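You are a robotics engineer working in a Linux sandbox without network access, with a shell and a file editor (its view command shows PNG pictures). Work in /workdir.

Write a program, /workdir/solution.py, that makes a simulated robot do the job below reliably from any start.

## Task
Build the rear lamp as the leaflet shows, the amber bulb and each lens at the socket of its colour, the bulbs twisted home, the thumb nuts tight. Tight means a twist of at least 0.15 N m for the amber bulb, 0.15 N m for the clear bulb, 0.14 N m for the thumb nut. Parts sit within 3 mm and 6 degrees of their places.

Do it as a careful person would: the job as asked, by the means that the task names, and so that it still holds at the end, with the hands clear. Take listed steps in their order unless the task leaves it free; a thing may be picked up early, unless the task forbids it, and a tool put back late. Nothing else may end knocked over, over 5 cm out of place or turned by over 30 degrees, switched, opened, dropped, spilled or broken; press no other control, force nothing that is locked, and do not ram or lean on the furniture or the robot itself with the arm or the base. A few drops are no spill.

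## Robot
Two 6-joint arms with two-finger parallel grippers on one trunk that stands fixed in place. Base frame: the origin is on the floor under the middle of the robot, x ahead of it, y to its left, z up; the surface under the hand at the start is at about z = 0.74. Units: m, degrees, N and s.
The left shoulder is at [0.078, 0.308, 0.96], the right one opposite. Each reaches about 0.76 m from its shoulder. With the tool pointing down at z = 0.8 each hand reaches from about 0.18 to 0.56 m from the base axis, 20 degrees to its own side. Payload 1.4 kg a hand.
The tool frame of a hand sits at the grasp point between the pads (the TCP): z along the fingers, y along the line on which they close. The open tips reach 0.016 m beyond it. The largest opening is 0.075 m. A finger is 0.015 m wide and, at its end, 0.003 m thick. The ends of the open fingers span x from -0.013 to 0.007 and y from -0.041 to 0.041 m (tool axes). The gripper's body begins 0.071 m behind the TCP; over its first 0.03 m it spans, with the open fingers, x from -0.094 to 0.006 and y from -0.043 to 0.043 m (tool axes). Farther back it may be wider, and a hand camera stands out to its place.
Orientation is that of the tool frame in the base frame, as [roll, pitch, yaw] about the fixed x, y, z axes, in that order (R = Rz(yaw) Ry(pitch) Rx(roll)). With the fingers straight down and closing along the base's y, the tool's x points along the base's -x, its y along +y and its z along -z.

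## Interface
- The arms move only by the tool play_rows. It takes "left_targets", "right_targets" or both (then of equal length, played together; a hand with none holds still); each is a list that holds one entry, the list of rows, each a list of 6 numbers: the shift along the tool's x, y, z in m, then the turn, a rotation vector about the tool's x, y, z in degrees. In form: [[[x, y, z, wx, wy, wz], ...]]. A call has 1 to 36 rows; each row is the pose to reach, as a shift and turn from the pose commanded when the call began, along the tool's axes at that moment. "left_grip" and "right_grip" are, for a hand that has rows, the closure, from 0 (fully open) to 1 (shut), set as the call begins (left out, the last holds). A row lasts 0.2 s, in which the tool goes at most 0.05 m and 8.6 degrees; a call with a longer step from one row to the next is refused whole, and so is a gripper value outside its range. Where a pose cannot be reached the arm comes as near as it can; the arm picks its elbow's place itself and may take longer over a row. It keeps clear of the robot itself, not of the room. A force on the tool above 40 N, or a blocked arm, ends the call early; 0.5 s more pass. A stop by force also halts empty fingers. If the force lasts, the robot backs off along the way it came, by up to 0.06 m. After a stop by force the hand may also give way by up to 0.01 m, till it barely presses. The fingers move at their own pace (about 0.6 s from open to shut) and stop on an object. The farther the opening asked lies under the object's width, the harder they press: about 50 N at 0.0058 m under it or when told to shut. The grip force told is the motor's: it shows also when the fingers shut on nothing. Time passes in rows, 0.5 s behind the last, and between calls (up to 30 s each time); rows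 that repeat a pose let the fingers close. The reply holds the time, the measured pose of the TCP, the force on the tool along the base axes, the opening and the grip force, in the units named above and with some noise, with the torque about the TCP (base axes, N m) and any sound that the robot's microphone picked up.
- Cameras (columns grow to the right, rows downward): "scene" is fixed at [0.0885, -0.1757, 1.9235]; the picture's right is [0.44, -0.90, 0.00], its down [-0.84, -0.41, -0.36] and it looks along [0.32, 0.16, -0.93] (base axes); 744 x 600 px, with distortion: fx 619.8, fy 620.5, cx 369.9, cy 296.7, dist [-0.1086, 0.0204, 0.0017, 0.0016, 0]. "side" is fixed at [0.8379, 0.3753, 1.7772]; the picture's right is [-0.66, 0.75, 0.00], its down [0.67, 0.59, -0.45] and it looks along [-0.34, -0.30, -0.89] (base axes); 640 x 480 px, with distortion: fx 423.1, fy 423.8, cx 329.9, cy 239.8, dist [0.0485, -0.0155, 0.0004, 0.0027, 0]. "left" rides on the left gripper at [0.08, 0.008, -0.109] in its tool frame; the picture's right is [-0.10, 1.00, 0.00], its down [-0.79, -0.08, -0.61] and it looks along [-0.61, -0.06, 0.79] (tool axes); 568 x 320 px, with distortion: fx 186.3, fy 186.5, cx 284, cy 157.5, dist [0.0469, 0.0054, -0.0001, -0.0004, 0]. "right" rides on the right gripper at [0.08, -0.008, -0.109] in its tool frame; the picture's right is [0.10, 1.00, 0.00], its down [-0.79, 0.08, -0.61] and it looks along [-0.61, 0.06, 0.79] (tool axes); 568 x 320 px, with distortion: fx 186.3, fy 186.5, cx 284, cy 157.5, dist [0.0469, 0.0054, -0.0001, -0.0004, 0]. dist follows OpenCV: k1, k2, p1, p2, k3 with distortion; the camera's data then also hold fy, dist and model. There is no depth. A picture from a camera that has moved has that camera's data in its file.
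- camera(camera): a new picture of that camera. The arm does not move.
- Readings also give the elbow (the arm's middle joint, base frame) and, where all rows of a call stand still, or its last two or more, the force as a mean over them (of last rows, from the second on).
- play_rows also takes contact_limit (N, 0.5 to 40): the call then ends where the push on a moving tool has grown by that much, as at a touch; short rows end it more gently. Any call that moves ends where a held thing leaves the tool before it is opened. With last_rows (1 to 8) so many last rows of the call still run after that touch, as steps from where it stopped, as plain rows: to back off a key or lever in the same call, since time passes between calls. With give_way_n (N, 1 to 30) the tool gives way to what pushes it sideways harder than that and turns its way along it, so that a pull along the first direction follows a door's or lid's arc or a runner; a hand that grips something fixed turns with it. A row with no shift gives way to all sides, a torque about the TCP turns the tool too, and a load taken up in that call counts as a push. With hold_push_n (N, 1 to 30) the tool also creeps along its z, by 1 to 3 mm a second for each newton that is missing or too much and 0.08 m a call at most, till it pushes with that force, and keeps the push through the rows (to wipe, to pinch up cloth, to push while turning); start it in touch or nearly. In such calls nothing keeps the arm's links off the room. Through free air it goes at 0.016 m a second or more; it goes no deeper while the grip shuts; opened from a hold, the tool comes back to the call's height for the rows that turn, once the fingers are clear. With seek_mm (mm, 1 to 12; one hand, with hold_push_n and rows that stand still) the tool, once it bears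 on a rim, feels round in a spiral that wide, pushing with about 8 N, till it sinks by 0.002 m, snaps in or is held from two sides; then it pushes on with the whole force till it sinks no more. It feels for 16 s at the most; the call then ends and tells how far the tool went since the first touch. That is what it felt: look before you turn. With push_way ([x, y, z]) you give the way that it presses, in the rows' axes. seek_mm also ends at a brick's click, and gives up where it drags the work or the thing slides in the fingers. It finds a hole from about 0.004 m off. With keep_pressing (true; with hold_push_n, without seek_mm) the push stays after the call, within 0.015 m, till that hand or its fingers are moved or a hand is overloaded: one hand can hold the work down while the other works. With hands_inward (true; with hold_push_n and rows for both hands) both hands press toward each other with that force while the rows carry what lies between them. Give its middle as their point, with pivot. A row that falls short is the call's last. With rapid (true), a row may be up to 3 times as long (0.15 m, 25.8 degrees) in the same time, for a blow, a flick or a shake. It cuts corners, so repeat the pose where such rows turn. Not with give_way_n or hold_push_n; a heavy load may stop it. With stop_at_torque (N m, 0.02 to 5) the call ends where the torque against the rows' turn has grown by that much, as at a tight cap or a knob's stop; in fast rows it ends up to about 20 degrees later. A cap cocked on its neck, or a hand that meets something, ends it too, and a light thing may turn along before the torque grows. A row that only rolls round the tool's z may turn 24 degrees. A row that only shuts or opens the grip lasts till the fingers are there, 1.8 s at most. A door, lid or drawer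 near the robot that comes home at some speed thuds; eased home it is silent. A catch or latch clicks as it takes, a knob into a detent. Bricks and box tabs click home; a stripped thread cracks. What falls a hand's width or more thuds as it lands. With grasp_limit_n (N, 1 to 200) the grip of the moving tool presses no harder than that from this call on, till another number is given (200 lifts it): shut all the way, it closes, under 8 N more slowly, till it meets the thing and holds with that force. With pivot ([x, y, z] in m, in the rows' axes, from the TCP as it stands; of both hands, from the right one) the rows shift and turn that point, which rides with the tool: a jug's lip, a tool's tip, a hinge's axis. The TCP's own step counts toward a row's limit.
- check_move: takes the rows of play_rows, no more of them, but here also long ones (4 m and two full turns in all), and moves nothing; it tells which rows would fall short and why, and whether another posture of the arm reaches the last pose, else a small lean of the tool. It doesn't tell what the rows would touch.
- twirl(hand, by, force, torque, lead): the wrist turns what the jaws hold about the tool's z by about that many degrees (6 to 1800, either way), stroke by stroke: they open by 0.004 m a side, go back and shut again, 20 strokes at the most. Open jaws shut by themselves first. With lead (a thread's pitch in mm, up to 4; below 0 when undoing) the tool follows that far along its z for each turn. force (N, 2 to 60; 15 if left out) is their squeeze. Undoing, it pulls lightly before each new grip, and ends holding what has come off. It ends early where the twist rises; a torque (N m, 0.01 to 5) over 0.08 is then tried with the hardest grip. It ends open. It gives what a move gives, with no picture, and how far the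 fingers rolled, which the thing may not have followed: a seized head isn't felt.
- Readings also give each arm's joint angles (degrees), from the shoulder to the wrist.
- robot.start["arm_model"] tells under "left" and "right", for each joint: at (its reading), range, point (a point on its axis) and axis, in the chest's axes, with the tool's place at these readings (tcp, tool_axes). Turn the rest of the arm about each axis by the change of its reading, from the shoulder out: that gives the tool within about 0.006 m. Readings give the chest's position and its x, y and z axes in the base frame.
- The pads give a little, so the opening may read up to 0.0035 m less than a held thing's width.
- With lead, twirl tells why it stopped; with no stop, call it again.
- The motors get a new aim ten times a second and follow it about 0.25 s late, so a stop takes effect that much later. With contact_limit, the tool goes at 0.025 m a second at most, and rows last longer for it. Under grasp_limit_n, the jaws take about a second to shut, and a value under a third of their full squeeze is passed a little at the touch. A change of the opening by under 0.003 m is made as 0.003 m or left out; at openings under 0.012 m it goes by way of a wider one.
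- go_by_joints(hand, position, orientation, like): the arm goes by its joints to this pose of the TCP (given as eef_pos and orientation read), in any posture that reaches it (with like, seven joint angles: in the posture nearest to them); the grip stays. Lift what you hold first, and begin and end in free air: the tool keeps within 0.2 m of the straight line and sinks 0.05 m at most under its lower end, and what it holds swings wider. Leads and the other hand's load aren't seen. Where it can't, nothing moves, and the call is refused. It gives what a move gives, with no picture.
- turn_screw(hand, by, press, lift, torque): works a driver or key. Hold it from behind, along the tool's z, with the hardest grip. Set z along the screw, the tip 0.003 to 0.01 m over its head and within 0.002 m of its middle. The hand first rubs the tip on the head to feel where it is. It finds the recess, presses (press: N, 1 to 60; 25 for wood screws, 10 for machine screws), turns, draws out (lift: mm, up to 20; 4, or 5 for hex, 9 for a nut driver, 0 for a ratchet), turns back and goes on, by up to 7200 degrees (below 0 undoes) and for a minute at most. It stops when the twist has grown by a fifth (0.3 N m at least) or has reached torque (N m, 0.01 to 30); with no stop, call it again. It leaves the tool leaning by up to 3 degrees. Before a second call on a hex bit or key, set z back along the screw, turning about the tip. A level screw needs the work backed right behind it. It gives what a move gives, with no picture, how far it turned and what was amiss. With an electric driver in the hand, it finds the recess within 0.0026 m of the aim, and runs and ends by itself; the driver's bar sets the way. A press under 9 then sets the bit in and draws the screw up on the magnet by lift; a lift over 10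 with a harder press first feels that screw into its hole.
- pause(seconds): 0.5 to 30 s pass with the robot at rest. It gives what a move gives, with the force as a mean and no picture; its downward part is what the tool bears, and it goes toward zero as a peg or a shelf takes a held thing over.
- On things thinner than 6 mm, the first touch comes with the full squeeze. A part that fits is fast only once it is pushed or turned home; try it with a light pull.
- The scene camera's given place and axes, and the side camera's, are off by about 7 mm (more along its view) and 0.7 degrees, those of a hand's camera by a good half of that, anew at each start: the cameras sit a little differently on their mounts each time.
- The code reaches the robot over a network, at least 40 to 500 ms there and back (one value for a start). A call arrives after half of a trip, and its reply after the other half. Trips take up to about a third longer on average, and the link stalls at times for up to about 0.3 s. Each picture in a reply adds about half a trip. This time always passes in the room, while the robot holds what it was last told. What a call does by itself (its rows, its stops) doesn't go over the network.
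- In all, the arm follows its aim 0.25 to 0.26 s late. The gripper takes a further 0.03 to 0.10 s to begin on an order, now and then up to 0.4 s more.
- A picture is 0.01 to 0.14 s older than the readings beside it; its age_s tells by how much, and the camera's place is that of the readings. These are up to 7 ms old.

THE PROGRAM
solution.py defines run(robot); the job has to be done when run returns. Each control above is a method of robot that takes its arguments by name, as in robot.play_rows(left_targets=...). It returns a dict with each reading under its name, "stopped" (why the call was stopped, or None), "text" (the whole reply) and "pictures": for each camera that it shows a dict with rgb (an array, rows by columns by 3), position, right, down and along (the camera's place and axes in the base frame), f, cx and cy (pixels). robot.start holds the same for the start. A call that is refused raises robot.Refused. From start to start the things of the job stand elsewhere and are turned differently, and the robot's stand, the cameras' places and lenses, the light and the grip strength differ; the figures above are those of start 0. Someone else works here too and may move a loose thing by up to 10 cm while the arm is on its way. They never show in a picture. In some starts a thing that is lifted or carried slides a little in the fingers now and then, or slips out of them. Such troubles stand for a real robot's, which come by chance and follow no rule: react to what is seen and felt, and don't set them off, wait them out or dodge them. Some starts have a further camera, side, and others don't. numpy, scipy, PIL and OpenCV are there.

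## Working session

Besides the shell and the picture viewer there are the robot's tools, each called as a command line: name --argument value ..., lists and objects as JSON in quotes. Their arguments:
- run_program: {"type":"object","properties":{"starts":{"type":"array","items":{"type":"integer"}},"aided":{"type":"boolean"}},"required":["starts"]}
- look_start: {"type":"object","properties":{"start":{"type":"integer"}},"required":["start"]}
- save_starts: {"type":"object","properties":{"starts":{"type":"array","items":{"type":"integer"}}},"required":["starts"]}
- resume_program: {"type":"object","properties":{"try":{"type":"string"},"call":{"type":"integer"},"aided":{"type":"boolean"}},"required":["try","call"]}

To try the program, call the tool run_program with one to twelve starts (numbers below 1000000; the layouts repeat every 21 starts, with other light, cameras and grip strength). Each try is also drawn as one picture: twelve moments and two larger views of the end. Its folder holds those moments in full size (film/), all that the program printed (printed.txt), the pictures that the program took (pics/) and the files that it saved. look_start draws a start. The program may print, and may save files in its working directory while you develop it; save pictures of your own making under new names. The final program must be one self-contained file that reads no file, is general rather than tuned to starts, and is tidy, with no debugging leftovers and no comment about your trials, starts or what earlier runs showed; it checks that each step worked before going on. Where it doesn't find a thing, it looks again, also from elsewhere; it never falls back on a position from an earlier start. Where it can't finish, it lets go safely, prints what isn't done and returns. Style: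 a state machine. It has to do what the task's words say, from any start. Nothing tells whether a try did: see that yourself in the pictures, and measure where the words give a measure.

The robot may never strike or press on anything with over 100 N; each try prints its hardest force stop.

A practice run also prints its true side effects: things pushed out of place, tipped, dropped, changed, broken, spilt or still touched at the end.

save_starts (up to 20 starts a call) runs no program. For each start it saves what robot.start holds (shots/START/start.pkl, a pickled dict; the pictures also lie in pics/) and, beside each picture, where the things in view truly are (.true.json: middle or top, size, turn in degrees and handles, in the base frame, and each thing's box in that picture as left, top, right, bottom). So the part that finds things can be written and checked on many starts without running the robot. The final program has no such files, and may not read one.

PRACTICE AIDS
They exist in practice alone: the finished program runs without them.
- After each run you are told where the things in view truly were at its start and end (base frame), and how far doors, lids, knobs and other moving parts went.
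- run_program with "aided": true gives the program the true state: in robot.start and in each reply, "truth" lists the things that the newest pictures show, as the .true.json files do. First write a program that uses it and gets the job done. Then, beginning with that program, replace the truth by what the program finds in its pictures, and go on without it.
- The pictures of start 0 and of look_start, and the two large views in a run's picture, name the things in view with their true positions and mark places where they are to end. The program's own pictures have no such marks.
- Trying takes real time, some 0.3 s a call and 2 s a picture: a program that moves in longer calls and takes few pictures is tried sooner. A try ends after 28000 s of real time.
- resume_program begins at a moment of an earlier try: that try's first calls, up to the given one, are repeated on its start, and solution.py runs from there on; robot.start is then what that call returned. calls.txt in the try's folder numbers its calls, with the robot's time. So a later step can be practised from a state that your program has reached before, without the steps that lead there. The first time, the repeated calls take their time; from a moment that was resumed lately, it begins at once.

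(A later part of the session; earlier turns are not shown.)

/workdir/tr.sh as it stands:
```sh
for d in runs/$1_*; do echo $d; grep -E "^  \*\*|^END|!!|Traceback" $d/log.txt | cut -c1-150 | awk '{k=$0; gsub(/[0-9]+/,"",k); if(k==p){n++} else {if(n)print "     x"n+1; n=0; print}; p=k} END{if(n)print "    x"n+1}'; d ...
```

```bash
cd /workdir && cat src/p8_job.py
```

```text
# ---------------------------------------------------------------- the job as a state machine

State = enum.Enum("State", "START CALIBRATE SURVEY INSPECT CHOOSE HAUL FETCH FIT CHECK TURN RECOVER FINISH GIVE_UP END")


class Job:
    """Each state is the method of its name, and returns the next state."""
    MOST_STEPS, MOST_SETBACKS, MOST_PULLS = 600, 24, 9

    def __init__(self, robot):
        self.world = w = World(robot)
        self.hands = Hands(w)
        self.steps = [w.reflectors, w.bulbs, [w.seal], w.lenses, [w.bezel], w.nuts]
        self.parts = [part for step in self.steps for part in step]
        self.item, self.calibrated, self.housing_placed = None, False, False
        self.count, self.setbacks, self.pulls, self.fits_left = 0, 0, 0, 0

    def run(self):
        state = State.START
        while state is not State.END:
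            state = self.step(state)

    def step(self, state):
        self.count += 1
        if state in (State.CHOOSE, State.SURVEY) and self.count > self.MOST_STEPS:
            return State.GIVE_UP
        try:
            return getattr(self, state.name.lower())()
        except Exception as trouble:
            print(f"{state.name.lower()}: {trouble}")
            self.setbacks += 1
            return State.RECOVER if self.setbacks <= self.MOST_SETBACKS else State.GIVE_UP

    def start(self):
        for arm in self.world.arms:
            self.hands.park(arm)
            if not any(self.world.learn_mount(arm) for _ in range(2)):
                print(f"the {arm.hand} camera's mount is taken as given")
        return State.CALIBRATE

    def calibrate(self):
        """Both hands look at the long parts from several sides, which tells how their joints are off."""
        w, hands = self.world, self.hands
        hands.park()
        long = [w.housing, w.seal, w.bezel]
        for camera in w.cameras:
            if any(item.status == Status.LOST for item in long):
                w.survey(camera)
        for arm in w.arms:
            seen = [t for t in long if t.status > Status.LOST]
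            seen.sort(key=lambda t: norm(t.middle() - ARM_BASE[arm.hand]))
            hits = 0
            for item in sorted(seen[:2], key=lambda t: t is w.bezel):
                for distance, turn in ((0.16, 0), (0.12, rad(40) * SIDE[arm.hand] * (-1) ** hits)):
                    hands.view(item.middle(), distance, turn, [arm])
                    hits += w.observe(arm, w.picture(arm), item) is not None
            if hits < 2:
                for item in long:
                    item.status = Status.LOST
                raise Trouble(f"the {arm.hand} camera did not find the long parts")
        w.rests = {plate: Rest(w.belief, plate) for plate in (w.seal, w.bezel) if plate.status > Status.LOST}
        self.calibrated = True
        hands.park()
        w.survey(w.cameras[0])
        return State.SURVEY

    def survey(self):
        """Looks for what is lost: with the fixed cameras, then with the hands from all over the bench."""
        w, hands = self.world, self.hands

        def missing():
            return any(item.status == Status.LOST for item in [w.housing] + self.parts)

        for camera in w.cameras:
            if missing():
                hands.park()
                w.survey(camera)
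        front, right, left = w.edges
        for y, x in itertools.product(np.linspace(left - 0.15, right + 0.15, 4), (front + 0.1, front + 0.3)):
            if missing():
                hands.view(np.array([x, y, BENCH]), 0.2)
                w.look(hands.arm)
                w.survey(hands.arm)
        if missing():
            w.false_hits.clear()
        return State.CHOOSE

    def inspect(self):
        """Takes a close look at a thing whose place is known only roughly, and at others like it nearby."""
        w, hands, item = self.world, self.hands, self.item
        for turn in np.roll(rad([0, 50, -50]), self.setbacks):
            hands.view(item.middle(), 0.06 + item.shape.radius / 2, turn)
            view = w.look(hands.arm)
            for other in [item] + [t for t in w.small_parts if t is not item]:
                if other is item or (other.status == Status.SPOTTED and view.shows(other.cloud()).all()
                                     and norm(other.middle() - view.T[:3, 3]) < 0.24):
                    w.identify(hands.arm, view, other)
            if item.status >= Status.KNOWN and (item is not w.housing or item.sockets):
                return State.CHOOSE
        w.dismiss(item)
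        return State.SURVEY

    def choose(self):
        """Picks the first thing that is still to do, in the leaflet's order."""
        w = self.world
        if not self.calibrated:
            return State.CALIBRATE
        unsure = [item for item in [w.housing] + self.parts if item.status == Status.SPOTTED]
        if unsure:
            hand = (self.hands.arm or w.arms[0]).T[:3, 3]
            self.item = min(unsure, key=lambda item: (item is not w.housing, norm(item.middle() - hand)))
            return State.INSPECT
        step = next((step for step in self.steps if any(part.status < Status.DONE for part in step)), None)
        if step is None:
            return State.FINISH
        self.item = max((part for part in step if part.status < Status.DONE), key=lambda part: part.status)
        if Status.LOST in (w.housing.status, self.item.status):
            self.setbacks += 3
            return State.SURVEY if self.setbacks <= self.MOST_SETBACKS else State.GIVE_UP
        if self.item.status == Status.SEATED and not self.item.most_turn:
            return State.CHECK
        if not self.housing_placed:
            return State.HAUL
        return State.TURN if self.item.status == Status.SEATED else State.FETCH

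    def haul(self):
        """Makes one step of bringing the long parts within easy reach: draws a plate nearer, clears a small part
        away, or pulls at a stud."""
        haul = Haul(self.world)
        for plate, holds in haul.plates:
            cheapest = min((hold[0] for hold in holds), default=np.inf)
            if cheapest > 7.5 + plate.moves and plate.moves < 6 and not plate.fallen:
                plate.moves += 1
                self.hands.draw_near(plate)
                return State.CHOOSE
        way, blockers = haul.plan()
        if not way or self.pulls >= self.MOST_PULLS:
            self.housing_placed = True
            return State.CHOOSE
        swept = [at_places(HOUSING.cloud * 1.15, passed).reshape(-1, 3) for _, _, passed in way]
        if not blockers:
            self.pulls += 1
            self.hands.pull(*way[0][:2])
        elif not any(self.move_away(part, swept) for part in blockers):
            raise Trouble("the way of the housing cannot be cleared")
        return State.CHOOSE

    def move_away(self, part, keep_out=(), goal=None, onward=HOPELESS, lenient=False):
        way = Planner(self.world, part, lenient=lenient).relay(part, goal, keep_out, onward)
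        if way and self.hands.pick_up(part, way):
            part.moves += 1
            self.hands.set_down(way.goal)
        return way is not None

    def fetch(self):
        """Picks up the handiest part of this step, or first puts it where it is handier. One that has strayed onto
        the housing goes first."""
        w = self.world
        loose = [part for step in self.steps if self.item in step for part in step if part.status == Status.KNOWN]
        astray = [part for part in loose if w.housing.is_under(part)]
        tasks = [(part, x, part.at_release(w.housing, x)) for part in astray or loose for x in w.seats(part)]
        for lenient in (False, True):
            best, limit = None, HOPELESS
            for part, x, goal in tasks:
                way = Planner(w, part, lenient=lenient).transfer(part, goal, limit)
                if way:
                    best, limit = (part, x, way), way.cost
            if best:
                self.item, self.item.seat_x, way = best
                onward = way.cost - 4 - 3 * self.item.moves
                if onward > 3 and self.move_away(self.item, (), way.goal, onward, lenient):
                    return State.CHOOSE
                self.fits_left = 2 * self.hands.pick_up(self.item, way)
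                return State.FIT if self.fits_left else State.CHOOSE
            if (any(self.move_away(part, (), goal, lenient=lenient) for part, _, goal in tasks)
                    or not lenient and any(self.clear_for(*task) for task in tasks)
                    or any(self.move_away(part, lenient=lenient)
                           for part in loose if part.is_toppled() and part.moves < 6)):
                return State.CHOOSE
        self.housing_placed, self.item.status, self.setbacks = False, Status.SPOTTED, self.setbacks + 3
        raise Trouble(f"there is no way to bring the {self.item.name} to its seat")

    def clear_for(self, part, _, goal):
        """Moves a small part away that keeps the hand from this one, or from its seat."""
        w = self.world
        others = [t for t in w.small_parts if t is not part and t.status == Status.KNOWN]
        planner = Planner(w, part, *others)
        way = planner.transfer(part, goal) or planner.relay(part, goal)
        if way is None:
            return False
        hand = apply(part.T @ way.spin @ way.grip.tool, gripper_cloud(round(part.opening / MM)))
        keep_out = [hand[hand[:, 2] < BENCH + 0.07], part.cloud(), apply(way.goal, part.shape.cloud * 2)]
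        floor = Floor(keep_out)
        near = sorted(others, key=lambda t: floor.room(t.cloud()).min())
        return any(self.move_away(t, keep_out) for t in near if floor.room(t.cloud()).min() < 0.02)

    def fit(self):
        self.fits_left -= 1
        self.hands.fit([(0, 0), (-1, 0), (1, 0)] if self.fits_left else [(0, 0), (0, 1), (0, -1), (-2, 0), (2, 0)])
        self.fits_left = 0
        return State.CHOOSE

    def check(self):
        """Looks whether a part that was let go sits in its seat; a plate, or a part that hangs, is rubbed in."""
        w, hands, part = self.world, self.hands, self.item
        for turn in rad([0, 40, -40]):
            hands.view(part.middle(), 0.06 + part.shape.radius / 3, turn, hands.arm and [hands.arm])
            w.housing.loosen(spread(0.5, 0.02, 0.02, 0.2))
            view = w.look(hands.arm, w.housing)
            w.identify(hands.arm, view, w.housing)
            seated = w.sight(hands.arm, view, part)
            astray = w.sight(hands.arm, view, part, Stance(part.T, spread(3, 8, 6, 2), 0))
            sits = seated.good(max(0.55, astray.fit - 0.2 if part.pressed else astray.fit - 0.15))
            sits = sits and part.distance_to(seated.T) < SEAT_TOLERANCE
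            hangs = astray.good(max(0.65, seated.fit)) and SEAT_TOLERANCE < part.distance_to(astray.T) < 0.035
            hangs = hangs and gap(part.T, astray.T)[2] > -4 * MM
            if sits and (part.pressed or not isinstance(part, Plate)):
                w.take_in(hands.arm, view, part, seated)
                w.tick_off(part)
                return State.CHOOSE
            if part.may_be_rubbed() and (sits or hangs):
                part.nudges += 1
                part.pressed = hands.rub_in(part, astray.T if hangs else part.T)
                w.housing.loosen(spread(2, 0.02, 0.02, 1))
                return State.CHECK
        w.doubt(part)
        raise Trouble(f"the {part.name} is not seated")

    def turn(self):
        w, part = self.world, self.item
        stroke = Planner(w, part).stroke(part, pose(p=part.over_seat(w.housing, 0)[:3, 3]))
        if stroke is None:
            self.housing_placed = False
            raise Trouble(f"no hand can turn the {part.name}")
        self.hands.turn_home(part, *stroke)
        return State.CHOOSE

    def recover(self):
        """Frees the hand and lifts it. What it held is put down, or is looked for where it fell."""
        w, hands, arm = self.world, self.hands, self.hands.arm
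        if arm:
            w.mishaps.append((arm, arm.T))
            if w.housing.status == Status.KNOWN and norm(arm.T[:3, 3] - w.housing.middle()) < 0.18:
                w.housing.status = Status.SPOTTED
            if not (arm.held and hands.still_holds()):
                self.fits_left = 0
                arm.open(min(arm.width + 14 * MM, OPENING))
            if arm.T[2, 3] < BENCH + 0.13:
                hands.rise()
            if arm.held:
                hands.see_held(w.look(arm))
                if self.fits_left > 0:
                    return State.FIT
                hands.put_aside()
        w.housing.loosen(spread(2, 0.02, 0.02, 1))
        return State.SURVEY if self.calibrated else State.CHOOSE

    def finish(self):
        self.hands.park()
        print("The lamp is built.")
        return State.END

    def give_up(self):
        arm = self.hands.arm
        for action in (self.recover, lambda: arm and arm.open(OPENING), self.hands.park):
            try:
                action()
            except Exception as trouble:
                print(f"give up: {trouble}")
        print("Not done:", ", ".join(part.name for part in self.parts if part.status < Status.DONE))
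        return State.END


def run(robot):
    Job(robot).run()
```

```bash
cd /workdir && cat src/p7_hands.py
```

```text
# ---------------------------------------------------------------- what the hands do

PARKED_SWING = rad(90)
PADS = np.array([0, 0, 10 * MM])
SWING = np.sin(np.arange(1, 16) * np.pi / 5)
CROSS = np.vstack([np.outer(SWING, axis) for axis in np.eye(3)[:2]])
TIGHT, SNUG, RUBBING = 0.27, 0.19, 0.08


class Hands:
    """The skills. One arm at a time is out over the bench; the other waits at the side."""

    def __init__(self, world):
        self.world, self.arm = world, None

    def park(self, arm=None):
        arm, self.arm = arm or self.arm, None
        if arm:
            way = Planner(self.world, arm.held).route(arm, np.r_[arm.q[0], FOLDED[1:]])
            arm.travel(way + [np.r_[SIDE[arm.hand] * PARKED_SWING, FOLDED[1:]]], 0.22)

    def go(self, arm, T, opening=None):
        goal = arm.reading_for(T)
        if np.isnan(goal).any():
            raise Trouble(f"the {arm.hand} arm cannot reach that far")
        if arm is not self.arm:
            self.park()
            self.arm = arm
            arm.travel([np.r_[np.clip(goal[0], -rad(45), rad(45)), FOLDED[1:]]], 0.22)
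        if opening is not None and abs(arm.width - opening) > 2 * MM:
            arm.open(opening)
        arm.travel(Planner(self.world, arm.held).route(arm, goal), 0.12 if arm.held else 0.2)

    def rise(self, height=0.05):
        arm = self.arm
        if np.isnan(arm.reading_for(shift(z=height) @ arm.T)).any():
            arm.travel([arm.q + RAISE * height / 0.08], 0.06)
        else:
            arm.glide(shift(z=height) @ arm.T, free=False)

    def view(self, point, distance, turn=0.0, arms=None):
        """Brings a camera, with open fingers, to where it sees a point well."""
        self.go(*Planner(self.world).viewpoint(point, distance, turn, arms), OPENING)

    def expect(self, item):
        """Looks at a thing that has to be in view, if need be also from higher up, and gives the picture."""
        for _ in range(2):
            item.loosen(spread(0.4, 0.02, 0.02, 0.15))
            view = self.world.look(self.arm, item)
            if self.world.identify(self.arm, view, item):
                return view
            self.rise()
        item.status = Status.SPOTTED
        raise Trouble(f"the {item.name} is not where it was")

    def see_held(self, view):
        """Fits the held part to a picture, where it was gripped or, if it has slid in the fingers, near there."""
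        arm, part = self.arm, self.arm.held
        carry = lever(part.T[:3, 3] - apply(arm.T, PADS)) @ part.axes()
        slide = carry @ np.diag(np.r_[np.array([3, 0.3, 3]) * MM, rad([1, 4, 1]) * part.swivel] ** 2) @ carry.T
        part.loosen(slide / 40)
        self.world.observe(arm, view, part, [Stance(part.T, slide, 0.15)], sure=0.6)

    def still_holds(self):
        """Squeezes again, and tells whether the part is still there."""
        arm = self.arm
        part, arm.held = arm.held, None
        arm.shut(part.force)
        if arm.width > arm.held_width / 2:
            arm.held = part
        else:
            self.world.note_fall(part)
        return arm.held is not None

    # Carrying

    def pick_up(self, part, way):
        """Tells whether the part is held; it is left alone if it turns out to lie otherwise than planned for."""
        arm = way.arm

        def tool(height=0.0):
            return shift(z=height) @ part.T @ way.spin @ way.grip.tool

        planned, part.fumbles = tool(), part.fumbles + 1
        if part.fumbles > 4:
            self.world.dismiss(part)
            raise Trouble(f"the {part.name} cannot be gripped where it seems to be")
        opening, (least, most) = (WALL_OPENING, WALL_WIDTHS) if way.grip.by_wall else (way.opening, part.widths)
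        self.go(arm, tool(0.05), opening)
        for height in (0.022, 0.0):
            self.expect(part)
            change = gap(planned, tool())
            if norm(change[:3]) > 8 * MM or norm(change[3:]) > rad(10):
                self.rise(0.03)
                return False
            arm.glide(tool(height), 0.04, free=height > 0)
        part.status = Status.SPOTTED
        arm.settle(tool(), 2 * MM, 2.5 * MM)
        if gap(tool(), arm.T)[2] > 6 * MM:
            raise Trouble(f"the fingers did not get down to the {part.name}")
        if apply(tool(), TIP)[:, 2].min() < BENCH + 1.5 * MM:
            arm.sink(tool(-3 * MM)[2, 3])
        arm.shut(part.force)
        if not least < arm.width < most:
            part.fallen = True
            raise Trouble(f"the grip on the {part.name} is {arm.width / MM:.0f} mm wide")
        local = inv(arm.T) @ part.T @ way.spin
        local[1, 3] -= apply(local, way.grip.tool[:3, 3])[1]
        carry = lever(arm.T[:3, :3] @ (local[:3, 3] - PADS))
        part.put(arm.T @ local, carry @ part.in_hand @ carry.T, arm)
        part.status, part.nudges, part.fumbles, part.missed_at, part.pressed = Status.KNOWN, 0, 0, (), False
        arm.held, arm.held_width = part, arm.width
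        self.rise()
        self.see_held(self.world.picture(arm))
        return True

    def end_spin(self, goal, lenient=True):
        """The spin in which the held part can be brought to a pose with ease; if lenient, at all, if need be atilt."""
        arm, part = self.arm, self.arm.held
        planner, tool = Planner(self.world, part, lenient=lenient), inv(part.local)
        for lean in rad([0, 2, -2, 4, -4] if lenient else [0]):
            spins = part.spins @ pose(rot(tool[:3, 1] * lean))
            cost, i = planner.cheapest(arm, goal @ spins @ tool, part.release)
            if cost < (np.inf if lenient else 4):
                return spins[i]
        return None

    def let_go(self, T, cov, parent=None):
        part = self.arm.held
        part.put(T, cov, parent)
        self.arm.open(part.release if parent else part.opening)
        self.rise()

    def set_down(self, goal):
        arm, part, spin = self.arm, self.arm.held, self.end_spin(goal)
        if spin is None:
            raise Trouble(f"there is no way to put the {part.name} down")
        self.go(arm, shift(z=0.04) @ goal @ spin @ inv(part.local))
        self.see_held(self.world.look(arm))
        arm.glide(shift(z=-2 * MM) @ goal @ spin @ inv(part.local), 0.04, free=False)
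        if isinstance(part, Lens) and abs(goal[2, 2]) < 0.7:
            self.fold_down(part)
            goal = part.upright(0, 0)
        part.status = Status.SPOTTED
        self.let_go(shift(*gap(goal @ spin, part.T)[:2]) @ goal, spread(2.5, 0.3, 0.3, 3))
        if not self.world.identify(arm, self.world.look(arm, part), part):
            part.fallen = True

    def fold_down(self, lens):
        """A lens held on edge by its flange swivels upright in a light grip, as that edge drags on the bench."""
        arm = self.arm
        arm.shut(12)
        back = -unit(lens.T[:3, 2] * (1, 1, 0))
        arm.glide(shift(z=-4 * MM) @ arm.T, 0.03, free=False)
        arm.glide(moved(arm.T, np.r_[(45 * back - 20 * UP) * MM, 0.4 * np.cross(UP, arm.T[:3, 2])]), 0.03, free=False)

    def put_aside(self):
        """Puts the held part down: a plate on its rest, any other at a free spot clear of the housing, at a pinch
        just as it hangs."""
        part, housing, as_held = self.arm.held, self.world.housing, []
        if isinstance(part, Plate):
            goals = [self.world.rests[part].T @ shift(0, y * MM, part.raised) for y in (0, 20, -20)]
        else:
            around = apply(housing.T, box((-200, 200), (-90, 90), (0, 0)))
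            spots = Planner(self.world, part).free_spots(part, [around])
            spots.sort(key=lambda spot: spot[0] + 5 * norm(spot[1] - part.middle()[:2]))
            goals = [T for _, (x, y) in spots for T in part.set_downs(x, y)]
            as_held = [part.resting(part.T[:3, :3], x, y) for _, (x, y) in spots]
        options = (T for lenient in (False, True) for T in goals + as_held * lenient
                   if self.end_spin(T, lenient) is not None)
        self.set_down(next(options, goals[0]))

    def slide(self, T, offsets):
        """Slides the tool through those offsets from a pose that it can reach."""
        path = self.arm.reading_for(np.array([shift(*offset) for offset in offsets]) @ T)
        self.arm.follow([self.arm.q] + [q for q in path if not np.isnan(q).any()], free=False)

    def stir(self, T, radius):
        """Slides the tool from a pose out to a circle, round it, and back."""
        a = np.linspace(0, 3 * np.pi, 16)[1:]
        r = radius * np.minimum(np.minimum(a, 3 * np.pi - a) / (np.pi / 2), 1)
        self.slide(T, zip(r * np.cos(a), r * np.sin(a)))

    def fit(self, offsets):
        """Lowers the held part into its seat, and lets go. The offsets to try are steps along and across the way
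        in which its place is least sure."""
        arm, part, housing = self.arm, self.arm.held, self.world.housing
        spin = self.end_spin(part.at_release(housing))
        if spin is None:
            raise Trouble(f"there is no way to bring the {part.name} to its seat")

        def tool(height):
            return shift(*beyond) @ part.over_seat(housing, height) @ spin @ inv(part.local)

        beyond = np.zeros(3)
        self.go(arm, tool(part.hover + 0.035))
        self.see_held(self.expect(housing))
        enter = {Reflector: self.hook_in, Bulb: self.plug_in, Nut: self.thread_on}.get(type(part), self.feel_in)
        for step in offsets:
            arm.glide(tool(part.hover), 0.04)
            view = self.world.look(arm, housing)
            self.world.observe(arm, view, housing)
            self.see_held(view)
            housing.loosen(spread(0.7, 0.02, 0.02, 0.3))
            beyond = np.r_[self.world.unsure_ways(part, housing) @ step, 0]
            beyond *= part.catch * (1 + 0.8 * ramp(sight_slope(arm, arm.T), -0.6, -0.3))
            if enter(part, tool) or not self.withdraw(part):
                if part.aim < part.mouth - 10 * MM:
                    arm.glide(shift(z=tool(part.aim)[2, 3] - arm.T[2, 3]) @ arm.T, 0.03, free=False)
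                part.status, part.turned = Status.SEATED, 0.0
                return self.let_go(part.over_seat(housing, part.seat), part.in_seat, housing)
        raise Trouble(f"the {part.name} does not go in")

    def withdraw(self, part):
        """Lifts the held part off its seat, and tells whether it came free. If the housing hangs on it, it is
        lowered again."""
        arm, low, height = self.arm, self.arm.T, part.hover - part.mouth + 10 * MM
        self.rise(height)
        stuck = arm.force[2] < -4.5 and gap(low, arm.T)[2] < height - 8 * MM
        if stuck:
            arm.glide(low, 0.03, free=False)
        return not stuck

    def feel_in(self, part, tool):
        """Sinks the hovering part a little past the mouth of its seat, and stirs it there while it is caught."""
        arm = self.arm
        arm.settle(tool(part.hover), 0.9 * MM)
        for probe in map(tool, part.probes):
            arm.sink(probe[2, 3])
            # An arm that bears on something creeps outward.
            centre = shift(*outward(arm, probe) * -1.5 * MM + UP * MM) @ probe
            for radius in (3 * MM, 5 * MM):
                if gap(probe, arm.T)[2] > 3.5 * MM:
                    self.stir(centre, radius)
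            if gap(probe, arm.T)[2] > 4 * MM:
                return False
        return True

    def plug_in(self, bulb, tool):
        """Where along its length a bulb is held is not sure. So it is also in if it stays a little high, but is
        held from all sides."""
        return self.feel_in(bulb, tool) or gap(tool(bulb.mouth), self.arm.T)[2] < -4 * MM and self.is_caught()

    def thread_on(self, nut, tool):
        """A nut sinks too little on its stud to feel that. It is stirred lightly on the stud's tip, until it is
        held there from all sides."""
        arm, probe = self.arm, tool(nut.aim)
        arm.settle(tool(nut.hover), 0.9 * MM)
        arm.sink(probe[2, 3])
        centre = shift(*outward(arm, probe) * -1.5 * MM + UP * (gap(probe, arm.T)[2] - 2 * MM)) @ probe
        for radius in (5 * MM, 8 * MM):
            self.stir(centre, radius)
            if self.is_caught():
                return -2 * MM < gap(probe, arm.T)[2] < 9 * MM
        return False

    def is_caught(self):
        """Whether the held part cannot be drawn aside. The fingers give more along the line on which they close."""
        return self.leeway(1) < 5 * MM and self.leeway(0) < 3.7 * MM

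    def leeway(self, axis):
        """How far the tool follows, when it is drawn to and fro along one of its axes. It presses lightly down, and
        a little more on its way outward, where it tends to ride up."""
        arm, ends = self.arm, []
        centre, way = shift(z=-2 * MM) @ arm.T, unit(arm.T[:3, axis] * (1, 1, 0))
        for pull in (way, -way):
            dip = 0.22 * max(pull @ outward(arm, centre), 0)
            self.slide(centre, np.outer((0, 3, 6, 8, 8), (pull - dip * UP) * MM))
            ends.append(arm.T[:3, 3] @ way)
        return ends[0] - ends[1]

    def hook_in(self, part, tool):
        """A reflector fits its socket closely: it is set down tilted and a little short, wiggled outward with
        hardly any pressure until the low edge of its hole meets the socket, and then set straight."""
        arm, mouth = self.arm, (tool(part.mouth) @ part.local)[:3, 3]
        out = outward(arm, tool(part.mouth))
        side = np.cross(out, UP)

        def tilted(tilt, beyond, over, aside=0):
            turn = pose(rot(side * rad(tilt)), mouth + (out * beyond + UP * over + side * aside) * MM)
            return turn @ pose(p=-mouth) @ tool(part.mouth)

        tilt = next((t for t in (9, 6, 3) if posture_cost(arm, tilted(t, 7, 0), 0) < np.inf), 0)
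        arm.glide(tilted(tilt, -3, 7), 0.03)
        arm.settle(tilted(tilt, -3, 7), 1.2 * MM)
        arm.follow([arm.reading_for(tilted(tilt, -3, over)) for over in (5, 2, -1, -3, -4)], free=False)
        level, t = (part.T[2, 3] - mouth[2]) / MM + 0.3, np.linspace(0, 1, 21)
        path = zip(10 * ramp(t, 0, 0.67) - 3, level - 5.3 * ramp(t, 0.4, 1), 4 * np.sin(4 * np.pi * t))
        arm.follow([arm.reading_for(tilted(tilt, *point)) for point in path], free=False)
        if part.T[2, 3] > mouth[2] - 1.5 * MM:
            return False
        arm.glide(tilted(0, 0, -10), 0.025, free=False)
        return part.T[2, 3] < mouth[2] - 4 * MM

    def rub_in(self, part, hanging):
        """Presses a part that may hang as given into its seat. Tells whether it was down at all its points."""
        points = sorted(part.presses, key=lambda point: -apply(hanging, point)[2])
        return all([self.press(part, point, apply(hanging, point) - apply(part.T, point)) for point in points[:1]]
                   + [self.press(part, point, np.zeros(3)) for point in points[1:]])

    def press(self, part, point, off):
        """Sets the shut fingertips on a point that is off as given, and rubs it to and fro across its place,
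        where it can drop in. Tells whether it is down."""
        poses = np.array([pinch_above(apply(part.T, point), pitch, yaw)
                          for pitch in (0, 15, 30) for yaw in rad(np.arange(0, 360, 15))])
        planner = Planner(self.world, part, lenient=True)
        ways = [(*planner.cheapest(arm, shift(z=2 * MM) @ poses, 0), arm) for arm in self.world.arms]
        cost, i, arm = min(ways, key=lambda way: way[0] + (way[2] is not self.arm))
        if cost == np.inf:
            return True
        self.go(arm, shift(*off + UP * 0.035) @ poses[i], 0)
        self.world.look(arm)
        arm.glide(shift(*off[:2], -2 * MM) @ poses[i], 0.03, free=False)
        way = heading(-off if norm(off[:2]) > 3 * MM else self.world.housing.T[:3, 1])
        centre = shift(*outward(arm, poses[i]) * -3 * MM) @ poses[i]
        height = gap(poses[i], arm.T)[2]
        for turn in rad([0, 45, 90]):
            if height > 2 * MM or turn == 0 and isinstance(part, Plate):
                self.slide(centre, part.rub * CROSS @ rot_z(way + turn).T + UP * (height - 5.5 * MM))
                arm.glide(shift(z=-2 * MM) @ centre, 0.03, free=False)
                height = gap(poses[i], arm.T)[2]
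        self.rise()
        return height < 3.5 * MM

    # Turning

    def turn_home(self, part, arm, pitch, first, last):
        """Turns a bulb or a nut clockwise, stroke by stroke, until it is tight."""
        housing = self.world.housing

        def tool(yaw):
            return pose(p=part.over_seat(housing, 0)[:3, 3]) @ part.turn_grip(pitch, yaw)

        def swing(start, end, down=None):
            """While it holds the part, the hand bears down on it, which keeps the housing from turning along."""
            yaws = np.linspace(start, end, int(np.ceil(abs(end - start) / rad(7.5))) + 1)[1:]
            arm.follow([arm.reading_for(shift(z=-(down or 0)) @ tool(yaw)) for yaw in yaws], down is None)

        first = min(first, (first + last) / 2 + rad(part.most_turn) / 4)
        self.go(arm, shift(z=0.05) @ tool(first), part.turn_opening)
        self.expect(housing)
        arm.glide(tool(first), 0.04)
        for stroke in itertools.takewhile(lambda _: part.turned <= part.most_turn, itertools.count()):
            if stroke % 3 == 0:
                self.world.observe(arm, self.world.look(arm, housing), housing)
            yaw, torque, snug = first - rad(7), 0.0, 0
            swing(first, yaw)
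            if gap(tool(yaw), arm.T)[2] > 3 * MM:
                arm.sink(tool(yaw)[2, 3] + MM)
            idle = arm.moment[2]
            arm.shut(50)
            if not part.widths[0] < arm.width < part.widths[1]:
                self.world.doubt(part, 2)
                raise Trouble(f"the grip on the seated {part.name} is {arm.width / MM:.0f} mm wide")
            down = part.bearing + max(gap(arm.T, tool(yaw))[2], 0)
            while yaw > last and torque < TIGHT and snug < 4:
                step = 4 if torque > RUBBING else np.clip(part.easy_turn - part.turned, 14, 75)
                step = min(rad(step), yaw - last + 1e-6)
                swing(yaw, yaw - step, down)
                yaw, part.turned, torque = yaw - step, part.turned + deg(step), arm.moment[2] - idle
                snug = snug + 1 if torque > SNUG else 0
            arm.open(part.turn_opening)
            housing.loosen(spread(1, 0.02, 0.02, 0.4 if torque < RUBBING else 3))
            if torque >= TIGHT or snug >= 4:
                self.world.tick_off(part)
                return self.rise()
            swing(yaw, first)
        self.world.doubt(part, 4)
        raise Trouble(f"the {part.name} does not get tight")

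    # Hauling

    def draw_near(self, plate):
        """Hooks the shut fingertips into a hole of a plate that lies too far to be gripped, and draws it nearer."""
        planner = Planner(self.world, plate, lenient=True)

        def tool(arm, x, pitch):
            hole = plate.T @ shift(x, 0, -5 * MM)
            return pinch_above(hole[:3, 3] - outward(arm, hole) * 8 * MM, pitch, heading(outward(arm, hole)))

        ways = list(itertools.product(self.world.arms, SOCKETS, range(0, 61, 3)))
        costs = [planner.cheapest(way[0], tool(*way)[None], 0)[0] + 4 * (way[1] != 0) for way in ways]
        if min(costs) == np.inf:
            raise Trouble(f"the {plate.name} lies out of reach")
        arm, *_ = way = ways[np.argmin(costs)]
        self.go(arm, shift(z=0.04) @ tool(*way), 0)
        self.expect(plate)
        plate.status, back = Status.SPOTTED, plate.T[:3, 1] * -np.sign(plate.T[:3, 1] @ outward(arm, plate.T))
        arm.glide(tool(*way), 0.04, free=False)
        for offset in (50 * back - 4 * UP, 40 * back):
            arm.glide(shift(*offset * MM) @ tool(*way), 0.03, free=False)
        plate.put(shift(*back * 20 * MM) @ plate.T, spread(10, 0.3, 0.2, 6))
        self.rise()
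        self.view(plate.middle(), 0.14, arms=[arm])
        self.expect(plate)
        self.world.rests[plate].lay_under(plate)

    def pull(self, stud, pull):
        """Pinches a stud and draws the housing along the bench by it."""
        world, housing = self.world, self.world.housing
        planner = Planner(world, housing)
        height = 44 * MM if world.bezel.parent is housing else 36 * MM
        steps = [shift(*pull * t) for t in np.linspace(0, 1, 5)]

        def tool(pitch, yaw):
            return pinch_above(apply(housing.T, (stud, 0, height)), pitch, yaw)

        options = []
        for arm, pitch, turn in itertools.product(world.arms, range(0, 56, 5), rad([0, -30, 30])):
            yaw = heading(apply(housing.T, (stud, 0, 0)) + np.r_[pull / 2, 0] - ARM_BASE[arm.hand]) + turn
            poses = np.array(steps) @ tool(pitch, yaw)
            cost = planner.strain(arm, poses).max() + (pitch / 35) ** 2 + abs(turn)
            cost += max(planner.crowding(T, 0.02) for T in poses) if cost < 9 else np.inf
            options.append((cost, arm, pitch, yaw))
        cost, arm, pitch, yaw = min(options, key=lambda option: option[0])
        if cost == np.inf:
            raise Trouble("no hand can pull the housing")
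        before = housing.T
        self.go(arm, shift(z=0.05) @ tool(pitch, yaw), 36 * MM)
        self.expect(housing)
        if norm(gap(before, housing.T)[:2]) > 0.01:
            return
        arm.glide(tool(pitch, yaw), 0.04, free=False)
        arm.shut(20)
        if not 2 * MM < arm.width < 22 * MM:
            raise Trouble("the fingers missed the stud")
        start, held = tool(pitch, yaw), arm.T
        housing.status = Status.SPOTTED
        try:
            arm.glide(steps[-1] @ start, 0.05, free=False)
            short = pull - gap(held, arm.T)[:2]
            if 6 * MM < norm(short) < 0.03:
                arm.glide(shift(*short) @ steps[-1] @ start, 0.04, free=False)
        finally:
            housing.put(on_bench(*trailed(place_of(housing.T), stud, gap(held, arm.T)[:2])), spread(6, 0.3, 0.1, 4))
        arm.open(30 * MM)
        self.rise()
```

```bash
cd /workdir && sh tr.sh 092 2>/dev/null | head -80
```

```text
runs/092_start233
  ** fit: the thumb nut does not go in
  ** The lamp is built.
END END calls 888 t 1724.7 real 2032 cpu 126 setbacks 1
runs/092_start236
  ** fetch: the reflector is not where it was
  ** fit: the left arm stopped: stopped in row 7 (left hand): the held thing left the tool; the commanded pose is now the measured one
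  ** fetch: there is no way to bring the bezel to its seat
  ** The lamp is built.
END END calls 1196 t 2389.1 real 2588 cpu 360 setbacks 12
runs/092_start239
  ** The lamp is built.
END END calls 837 t 1758.3 real 2053 cpu 129 setbacks 0
runs/092_start240
  ** fetch: the reflector is not where it was
  ** fit: the left arm stopped: stopped in row 7 (left hand): the held thing left the tool; the commanded pose is now the measured one
  ** check: the left arm stopped: stopped in row 9 (left hand): the force on the tool passed its limit at 40 N (the readings are from after the stop);
  ** The lamp is built.
END END calls 877 t 1733.9 real 2023 cpu 138 setbacks 3
runs/092_start242
  ** The lamp is built.
END END calls 836 t 1807.7 real 2019 cpu 115 setbacks 0
runs/092_start243
  ** The lamp is built.
END END calls 902 t 1726.9 real 1942 cpu 144 setbacks 0
runs/092_start244
  ** The lamp is built.
END END calls 874 t 1834.2 real 2090 cpu 151 setbacks 0
runs/092_start245
  ** fetch: the reflector cannot be gripped where it seems to be
  ** fetch: the grip on the reflector is 0 mm wide
     x4
  ** fetch: the reflector cannot be gripped where it seems to be
  ** fetch: the grip on the reflector is 0 mm wide
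  ** fetch: the right arm stopped: stopped in row 1 (right hand): the force on the tool passed its limit at 40 N (the readings are from after the stop
  ** The lamp is built.
END END calls 1070 t 2264.8 real 2566 cpu 322 setbacks 8
runs/092_start246
  ** fetch: the reflector is not where it was
     x2
  ** fetch: the reflector cannot be gripped where it seems to be
  ** fetch: the amber lens is not where it was
  ** The lamp is built.
END END calls 885 t 1712.0 real 2164 cpu 191 setbacks 4
runs/092_start247
  ** fetch: the reflector is not where it was
  ** fit: the thumb nut does not go in
  ** The lamp is built.
END END calls 947 t 2024.5 real 2264 cpu 159 setbacks 2
runs/092_start249
  ** The lamp is built.
END END calls 811 t 1613.1 real 1835 cpu 123 setbacks 0
runs/092_start251
  ** fetch: the grip on the reflector is 0 mm wide
  ** fetch: the left arm stopped: stopped in row 7 (left hand): the held thing left the tool; the commanded pose is now the measured one
  ** The lamp is built.
END END calls 843 t 1715.5 real 1950 cpu 133 setbacks 2
```

```bash
cd /workdir && cat src/p4_arm.py
```

```text
# ---------------------------------------------------------------- an arm

# The errors of an arm: zeros and gains of its joints, their sag, its foot, its camera's mount, and a rest that drifts.
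ZERO, GAIN, SAG, FOOT, MOUNT, DRIFT = (slice(*ends) for ends in itertools.pairwise((0, 6, 12, 15, 21, 27, 33)))
DRIFT_VARIANCE = np.diag(spread(0.6, 0.6, 0.1, 0.1))
MID_POSTURE = rad([0, 35, 95, 50, 0, 0])
BACKLASH = rad([0.12, 0.08, 0.04, 0.03, 0.06, 0.08])
PARTING_SPEED = rad(6)
ROWS, ROW_TIME = 36, 0.2


class Trouble(Exception):
    """Something is not as expected; the robot has to step back and look again."""


def overhang(q):
    """How far the hand stands out from the shoulder, the elbow and the wrist."""
    links = np.sin(np.cumsum(q[..., 1:4], -1) - (0, ELBOW_BEND, 0)) * (UPPER_ARM, FOREARM, 0.2)
    return np.cumsum(links[..., ::-1], -1)[..., ::-1]


def eased(length, step):
    """Fractions of a way that start and end gently and advance by step at most."""
    n = 1
    while True:
        pace = np.minimum(np.minimum(np.arange(1, n + 1), np.arange(n, 0, -1)) / 3, 1)
        if pace.sum() * step >= length:
            return np.cumsum(pace) / pace.sum()
        n += 1


class Arm:
    """Joint readings q, the true tool pose T that they stand for, and moves that allow for the joints' friction."""

    def __init__(self, robot, hand, belief):
        self.robot, self.hand, self.belief = robot, hand, belief
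        self.errors, self.play_taken = np.zeros(DRIFT.stop), np.zeros(6)
        self.q, self.held, self.held_width = None, None, 0.0
        self.read(robot.start)
        self.aim, self.aim_known = self.q.copy(), False
        self.mount = inv(forward(hand, self.q)[0]) @ View(robot.start["pictures"][hand]).told
        self.drag_scale = np.ones((2, 6))
        self.seen_at = self.q.copy()
        belief.reset(self, self.prior())

    def prior(self):
        sigma = np.r_[rad([1, 1, 1, 4, 4, 4]), [0.006] * 6, rad([0.8] * 3), [7 * MM] * 3, rad([0.3, 0.3, 0.01]),
                      [3 * MM] * 3, rad([0.4] * 3), np.sqrt(DRIFT_VARIANCE)]
        # The wrong zeros turn the hand, but leave its tip near its place.
        mix, T = np.eye(len(sigma)), forward(self.hand, MID_POSTURE)[0]
        for j, dq in enumerate(np.eye(6) * 1e-5):
            mix[FOOT, j][:3] = -gap(T, forward(self.hand, MID_POSTURE + dq)[0])[:3] / 1e-5
        return mix @ np.diag(sigma ** 2) @ mix.T

    # The model of the arm

    def slip(self, q, errors):
        """True joint angles less their readings."""
        d = errors[ZERO] + errors[GAIN] * (q - MID_POSTURE)
        d[..., 1:4] += errors[SAG] * (overhang(q) - overhang(MID_POSTURE))
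        return d

    def foot(self, errors):
        home = pose(p=ARM_BASE[self.hand])
        return moved(home, errors[FOOT]) @ inv(home)

    def tool(self, errors):
        q = self.q - self.play_taken + self.slip(self.q, errors)
        return moved(self.foot(errors) @ forward(self.hand, q)[0], errors[DRIFT])

    def tool_at(self, q):
        true = forward(self.hand, q + self.slip(q, self.errors))[0]
        return moved(self.foot(self.errors) @ true, self.errors[DRIFT])

    def camera(self, errors):
        return self.tool(errors) @ moved(self.mount, errors[MOUNT])

    def reading_for(self, T):
        q = inverse(self.hand, inv(self.foot(self.errors)) @ moved(T, -self.errors[DRIFT]))
        return q - self.slip(q - self.slip(q, self.errors), self.errors)

    def jacobian(self, model):
        T = model(self.errors)
        return np.array([gap(T, model(self.errors + d)) for d in np.eye(len(self.errors)) * 1e-6]).T / 1e-6

    def blocks(self):
        return [(self, self.jacobian(self.tool))]

    def nudge(self, d):
        self.errors = self.errors + d
        self.T = self.tool(self.errors)

    # Readings

    def read(self, reply):
        hand = self.hand
        turn = Rotation.from_euler("xyz", reply[f"{hand}_orientation"], degrees=True).as_matrix()
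        j, flip = reply[f"{hand}_joint angles"], -SIDE[hand]
        told = rad([flip * j[0], j[1], j[3], j[4], flip * (j[5] - 90), flip * j[6]])
        self.set_joints(self.refined(told, pose(turn, reply[f"{hand}_eef_pos"]), rad(0.4)))
        self.width, self.squeeze = reply[f"{hand}_grip_width"], reply[f"{hand}_gripper_force"]
        self.force, self.moment = np.array(reply[f"{hand}_contact_force"]), np.array(reply[f"{hand}_moment"])

    def refined(self, q, T, most):
        """The joint angles for a pose as read, unless they are far from the rougher angles q."""
        fine = inverse(self.hand, T)
        return fine if np.abs(fine - q).max() < most else q

    def set_joints(self, q):
        if self.q is not None:
            self.play_taken = np.clip(self.play_taken + q - self.q, -BACKLASH, BACKLASH)
        self.q = q
        self.T = self.tool(self.errors)

    def picture(self):
        for _ in range(3):
            view = View(self.robot.camera(camera=self.hand)["pictures"][self.hand])
            told = view.told @ inv(self.mount)
            if norm(gap(forward(self.hand, self.q)[0], told)[:3]) < 2.5 * MM:
                self.set_joints(self.refined(self.q, told, rad(1)))
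                break
            self.read(self.robot.pause(seconds=1))
        keep = np.ones(len(self.errors))
        keep[DRIFT] = np.exp(-norm((self.q - self.seen_at) * (1, 1, 1, 0.5, 0.5, 0.3)) / rad(40))
        self.belief.fade(self, keep, np.r_[np.zeros(DRIFT.start), DRIFT_VARIANCE])
        self.nudge(self.errors * (keep - 1))
        self.seen_at = self.q.copy()
        view.T = self.camera(self.errors)
        return view

    def bulk(self):
        """Sets of points that each span one piece of the arm."""
        joints, around = forward(self.hand, self.q)[1], box((-55, 55), (-55, 55), (-55, 55))
        return ([np.vstack([a + around, b + around]) for a, b in itertools.pairwise(joints)]
                + [apply(self.T, box((-125, 15), (-85, 85), (-190, 40))),
                   apply(self.T, box((0, 110), (-30, 30), (-140, -90)))])

    # Moves

    def drag(self, q, way):
        """How far the aim must lead joints that turn the given way."""
        load = np.abs(overhang(q))
        size = rad([0.3, 0.3 + 2.6 * load[0], 0.4 + 1.3 * load[1], 0.7, 0.65, 0.6])
        return way * size * np.where(way > 0, *self.drag_scale)

    def play(self, aims, grip=None, **options):
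        """Plays rows of joint aims."""
        self.resync()
        aims = np.clip(aims, JOINT_LOW - rad(2), JOINT_HIGH + rad(2))
        poses = [forward(self.hand, self.aim)[0]]
        for q in aims:
            d = gap(poses[-1], forward(self.hand, q)[0])
            n = int(max(norm(d[:3]) / 0.048, norm(d[3:]) / rad(8.3))) + 1
            poses += [moved(poses[-1], d * k / n) for k in range(1, n + 1)]
        if grip is not None:
            options[f"{self.hand}_grip"] = float(np.clip(1 - grip / OPENING, 0, 1))
        for first in range(0, len(poses) - 1, ROWS):
            steps = [inv(poses[first]) @ T for T in poses[first + 1:first + 1 + ROWS]]
            rows = [[*map(float, D[:3, 3]), *map(float, deg(rotvec(D[:3, :3])))] for D in steps]
            reply = self.robot.play_rows(**{f"{self.hand}_targets": [rows]}, **options)
            self.read(reply)
            if reply["stopped"] or "out of reach" in reply["text"]:
                self.aim_known = False
            if reply["stopped"]:
                raise Trouble(f"the {self.hand} arm stopped: {reply['stopped']}")
            if self.held and self.width < self.held_width / 2:
                raise Trouble(f"the {self.held.name} slipped out")
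        self.aim = aims[-1]

    def resync(self):
        """Makes the aim known again, after a call that changed it by itself."""
        if not self.aim_known:
            T = forward(self.hand, self.q)[0]
            angles = Rotation.from_matrix(T[:3, :3]).as_euler("xyz", degrees=True)
            self.aim, self.aim_known = self.q.copy(), True
            self.read(self.robot.go_by_joints(hand=self.hand, position=T[:3, 3].tolist(), orientation=angles.tolist()))

    def paced(self, path):
        """Adds rows where the true joints part quickly from their readings, which they do only at a slow pace."""
        if np.isnan(path).any():
            raise Trouble(f"the {self.hand} arm cannot reach that far")
        path = np.vstack([self.q, path])
        apart = np.nan_to_num(inverse(self.hand, np.array([self.tool_at(q) for q in path])) - path)
        counts = np.abs(np.diff(apart, axis=0)).max(1) // (PARTING_SPEED * ROW_TIME) + 1
        return [a + (b - a) * (k + 1) / n for a, b, n in zip(path, path[1:], counts) for k in range(int(n))]

    def follow(self, path, free=True):
        """Takes the joints through the given readings, leading each by its friction, which free moves measure."""
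        self.resync()
        aims, at, way = [], self.q.copy(), np.zeros(6)
        for q in self.paced(path):
            turning = np.abs(q - at) > rad(0.08) + BACKLASH
            way = np.where(turning, np.sign(q - at), way)
            at = np.where(turning, q, at)
            aims.append(np.where(way == 0, self.aim, q + self.drag(q, way)))
        self.play(aims)
        if free and self.aim_known:
            size = (self.aim - self.q) / self.drag(self.q, np.where(way == 0, 1, way))
            for j in np.nonzero(way)[0]:
                self.drag_scale[int(way[j] < 0), j] *= 1 + 0.3 * np.clip(size[j] - 1, -0.5, 0.5)

    def travel(self, stops, speed):
        """Goes through joint space by way of the readings stops."""
        path = []
        for start, goal in itertools.pairwise([self.q, *stops]):
            samples = [forward(self.hand, start + t * (goal - start))[0] for t in np.linspace(0, 1, 13)]
            steps = np.array([gap(A, B) for A, B in itertools.pairwise(samples)])
            length = 12 * np.maximum(norm(steps[:, :3], axis=1), 0.3 * norm(steps[:, 3:], axis=1)).max()
            path += [start + t * (goal - start) for t in eased(length, speed * ROW_TIME)]
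        self.follow(path)

    def glide(self, T, speed=0.06, free=True):
        """Takes the tool along a straight line to the true pose T."""
        d = gap(self.T, T)
        length = max(norm(d[:3]), 0.2 * norm(d[3:]))
        self.follow([self.reading_for(moved(self.T, t * d)) for t in eased(length, speed * ROW_TIME)], free)

    def settle(self, T, across, up=np.inf):
        """Comes down to T again and again in the same way, each time allowing for what it missed by before."""
        allowance = np.zeros(3)
        for gain in (0, 0.5, 0.4, 0.3, 0.3):
            miss = gap(T, self.T)[:3]
            if norm(miss[:2]) < across and abs(miss[2]) < up:
                break
            allowance -= gain * np.clip(miss, -5 * MM, 5 * MM)
            goal, above = (self.reading_for(shift(*allowance + UP * z) @ T) for z in (0, 8 * MM))
            if np.isnan([goal, above]).any():
                break
            way = np.where(goal > above, 1, -1)
            run_up = np.maximum(np.abs(goal - above), rad([0.5, 0, 0.5, 0.8, 0.8, 0.8])) * way
            lead = self.drag(goal, way)
            self.play([goal - run_up - lead] * 3 + [goal + lead - t * run_up for t in (1, 0.7, 0.4, 0.15, 0)])

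    def sink(self, height):
        """Goes on straight down to a height, with the leads that the joints have."""
        way = [shift(z=t * (height - self.T[2, 3])) @ self.T for t in eased(abs(height - self.T[2, 3]), 5 * MM)]
        path = self.reading_for(np.array(way)) - self.reading_for(self.T) + self.q
        self.play(np.array(self.paced(path)) + self.aim - self.q)

    def open(self, width):
        self.held = None
        for _ in range(3):
            self.play([self.q], grip=width)
            if abs(self.width - width) < 4 * MM:
                break

    def shut(self, force):
        for _ in range(4):
            before = self.width
            self.play([self.q], grip=0, grasp_limit_n=force)
            if self.squeeze > 0.3 * force and abs(self.width - before) < 0.7 * MM:
                break


class FixedCamera:
    """A camera in the room, whose true place is a little off its given one."""

    def __init__(self, robot, name, belief):
        self.robot, self.name, self.errors = robot, name, np.zeros(6)
        self.told = View(robot.start["pictures"][name]).told
        belief.reset(self, spread(7, 10, 0.7, 0.7))

    def camera(self, errors):
        return moved(self.told, errors)

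    def jacobian(self, model):
        return np.eye(6)

    def nudge(self, d):
        self.errors = self.errors + d

    def picture(self):
        view = View(self.robot.camera(camera=self.name)["pictures"][self.name])
        view.T = self.camera(self.errors)
        return view
```

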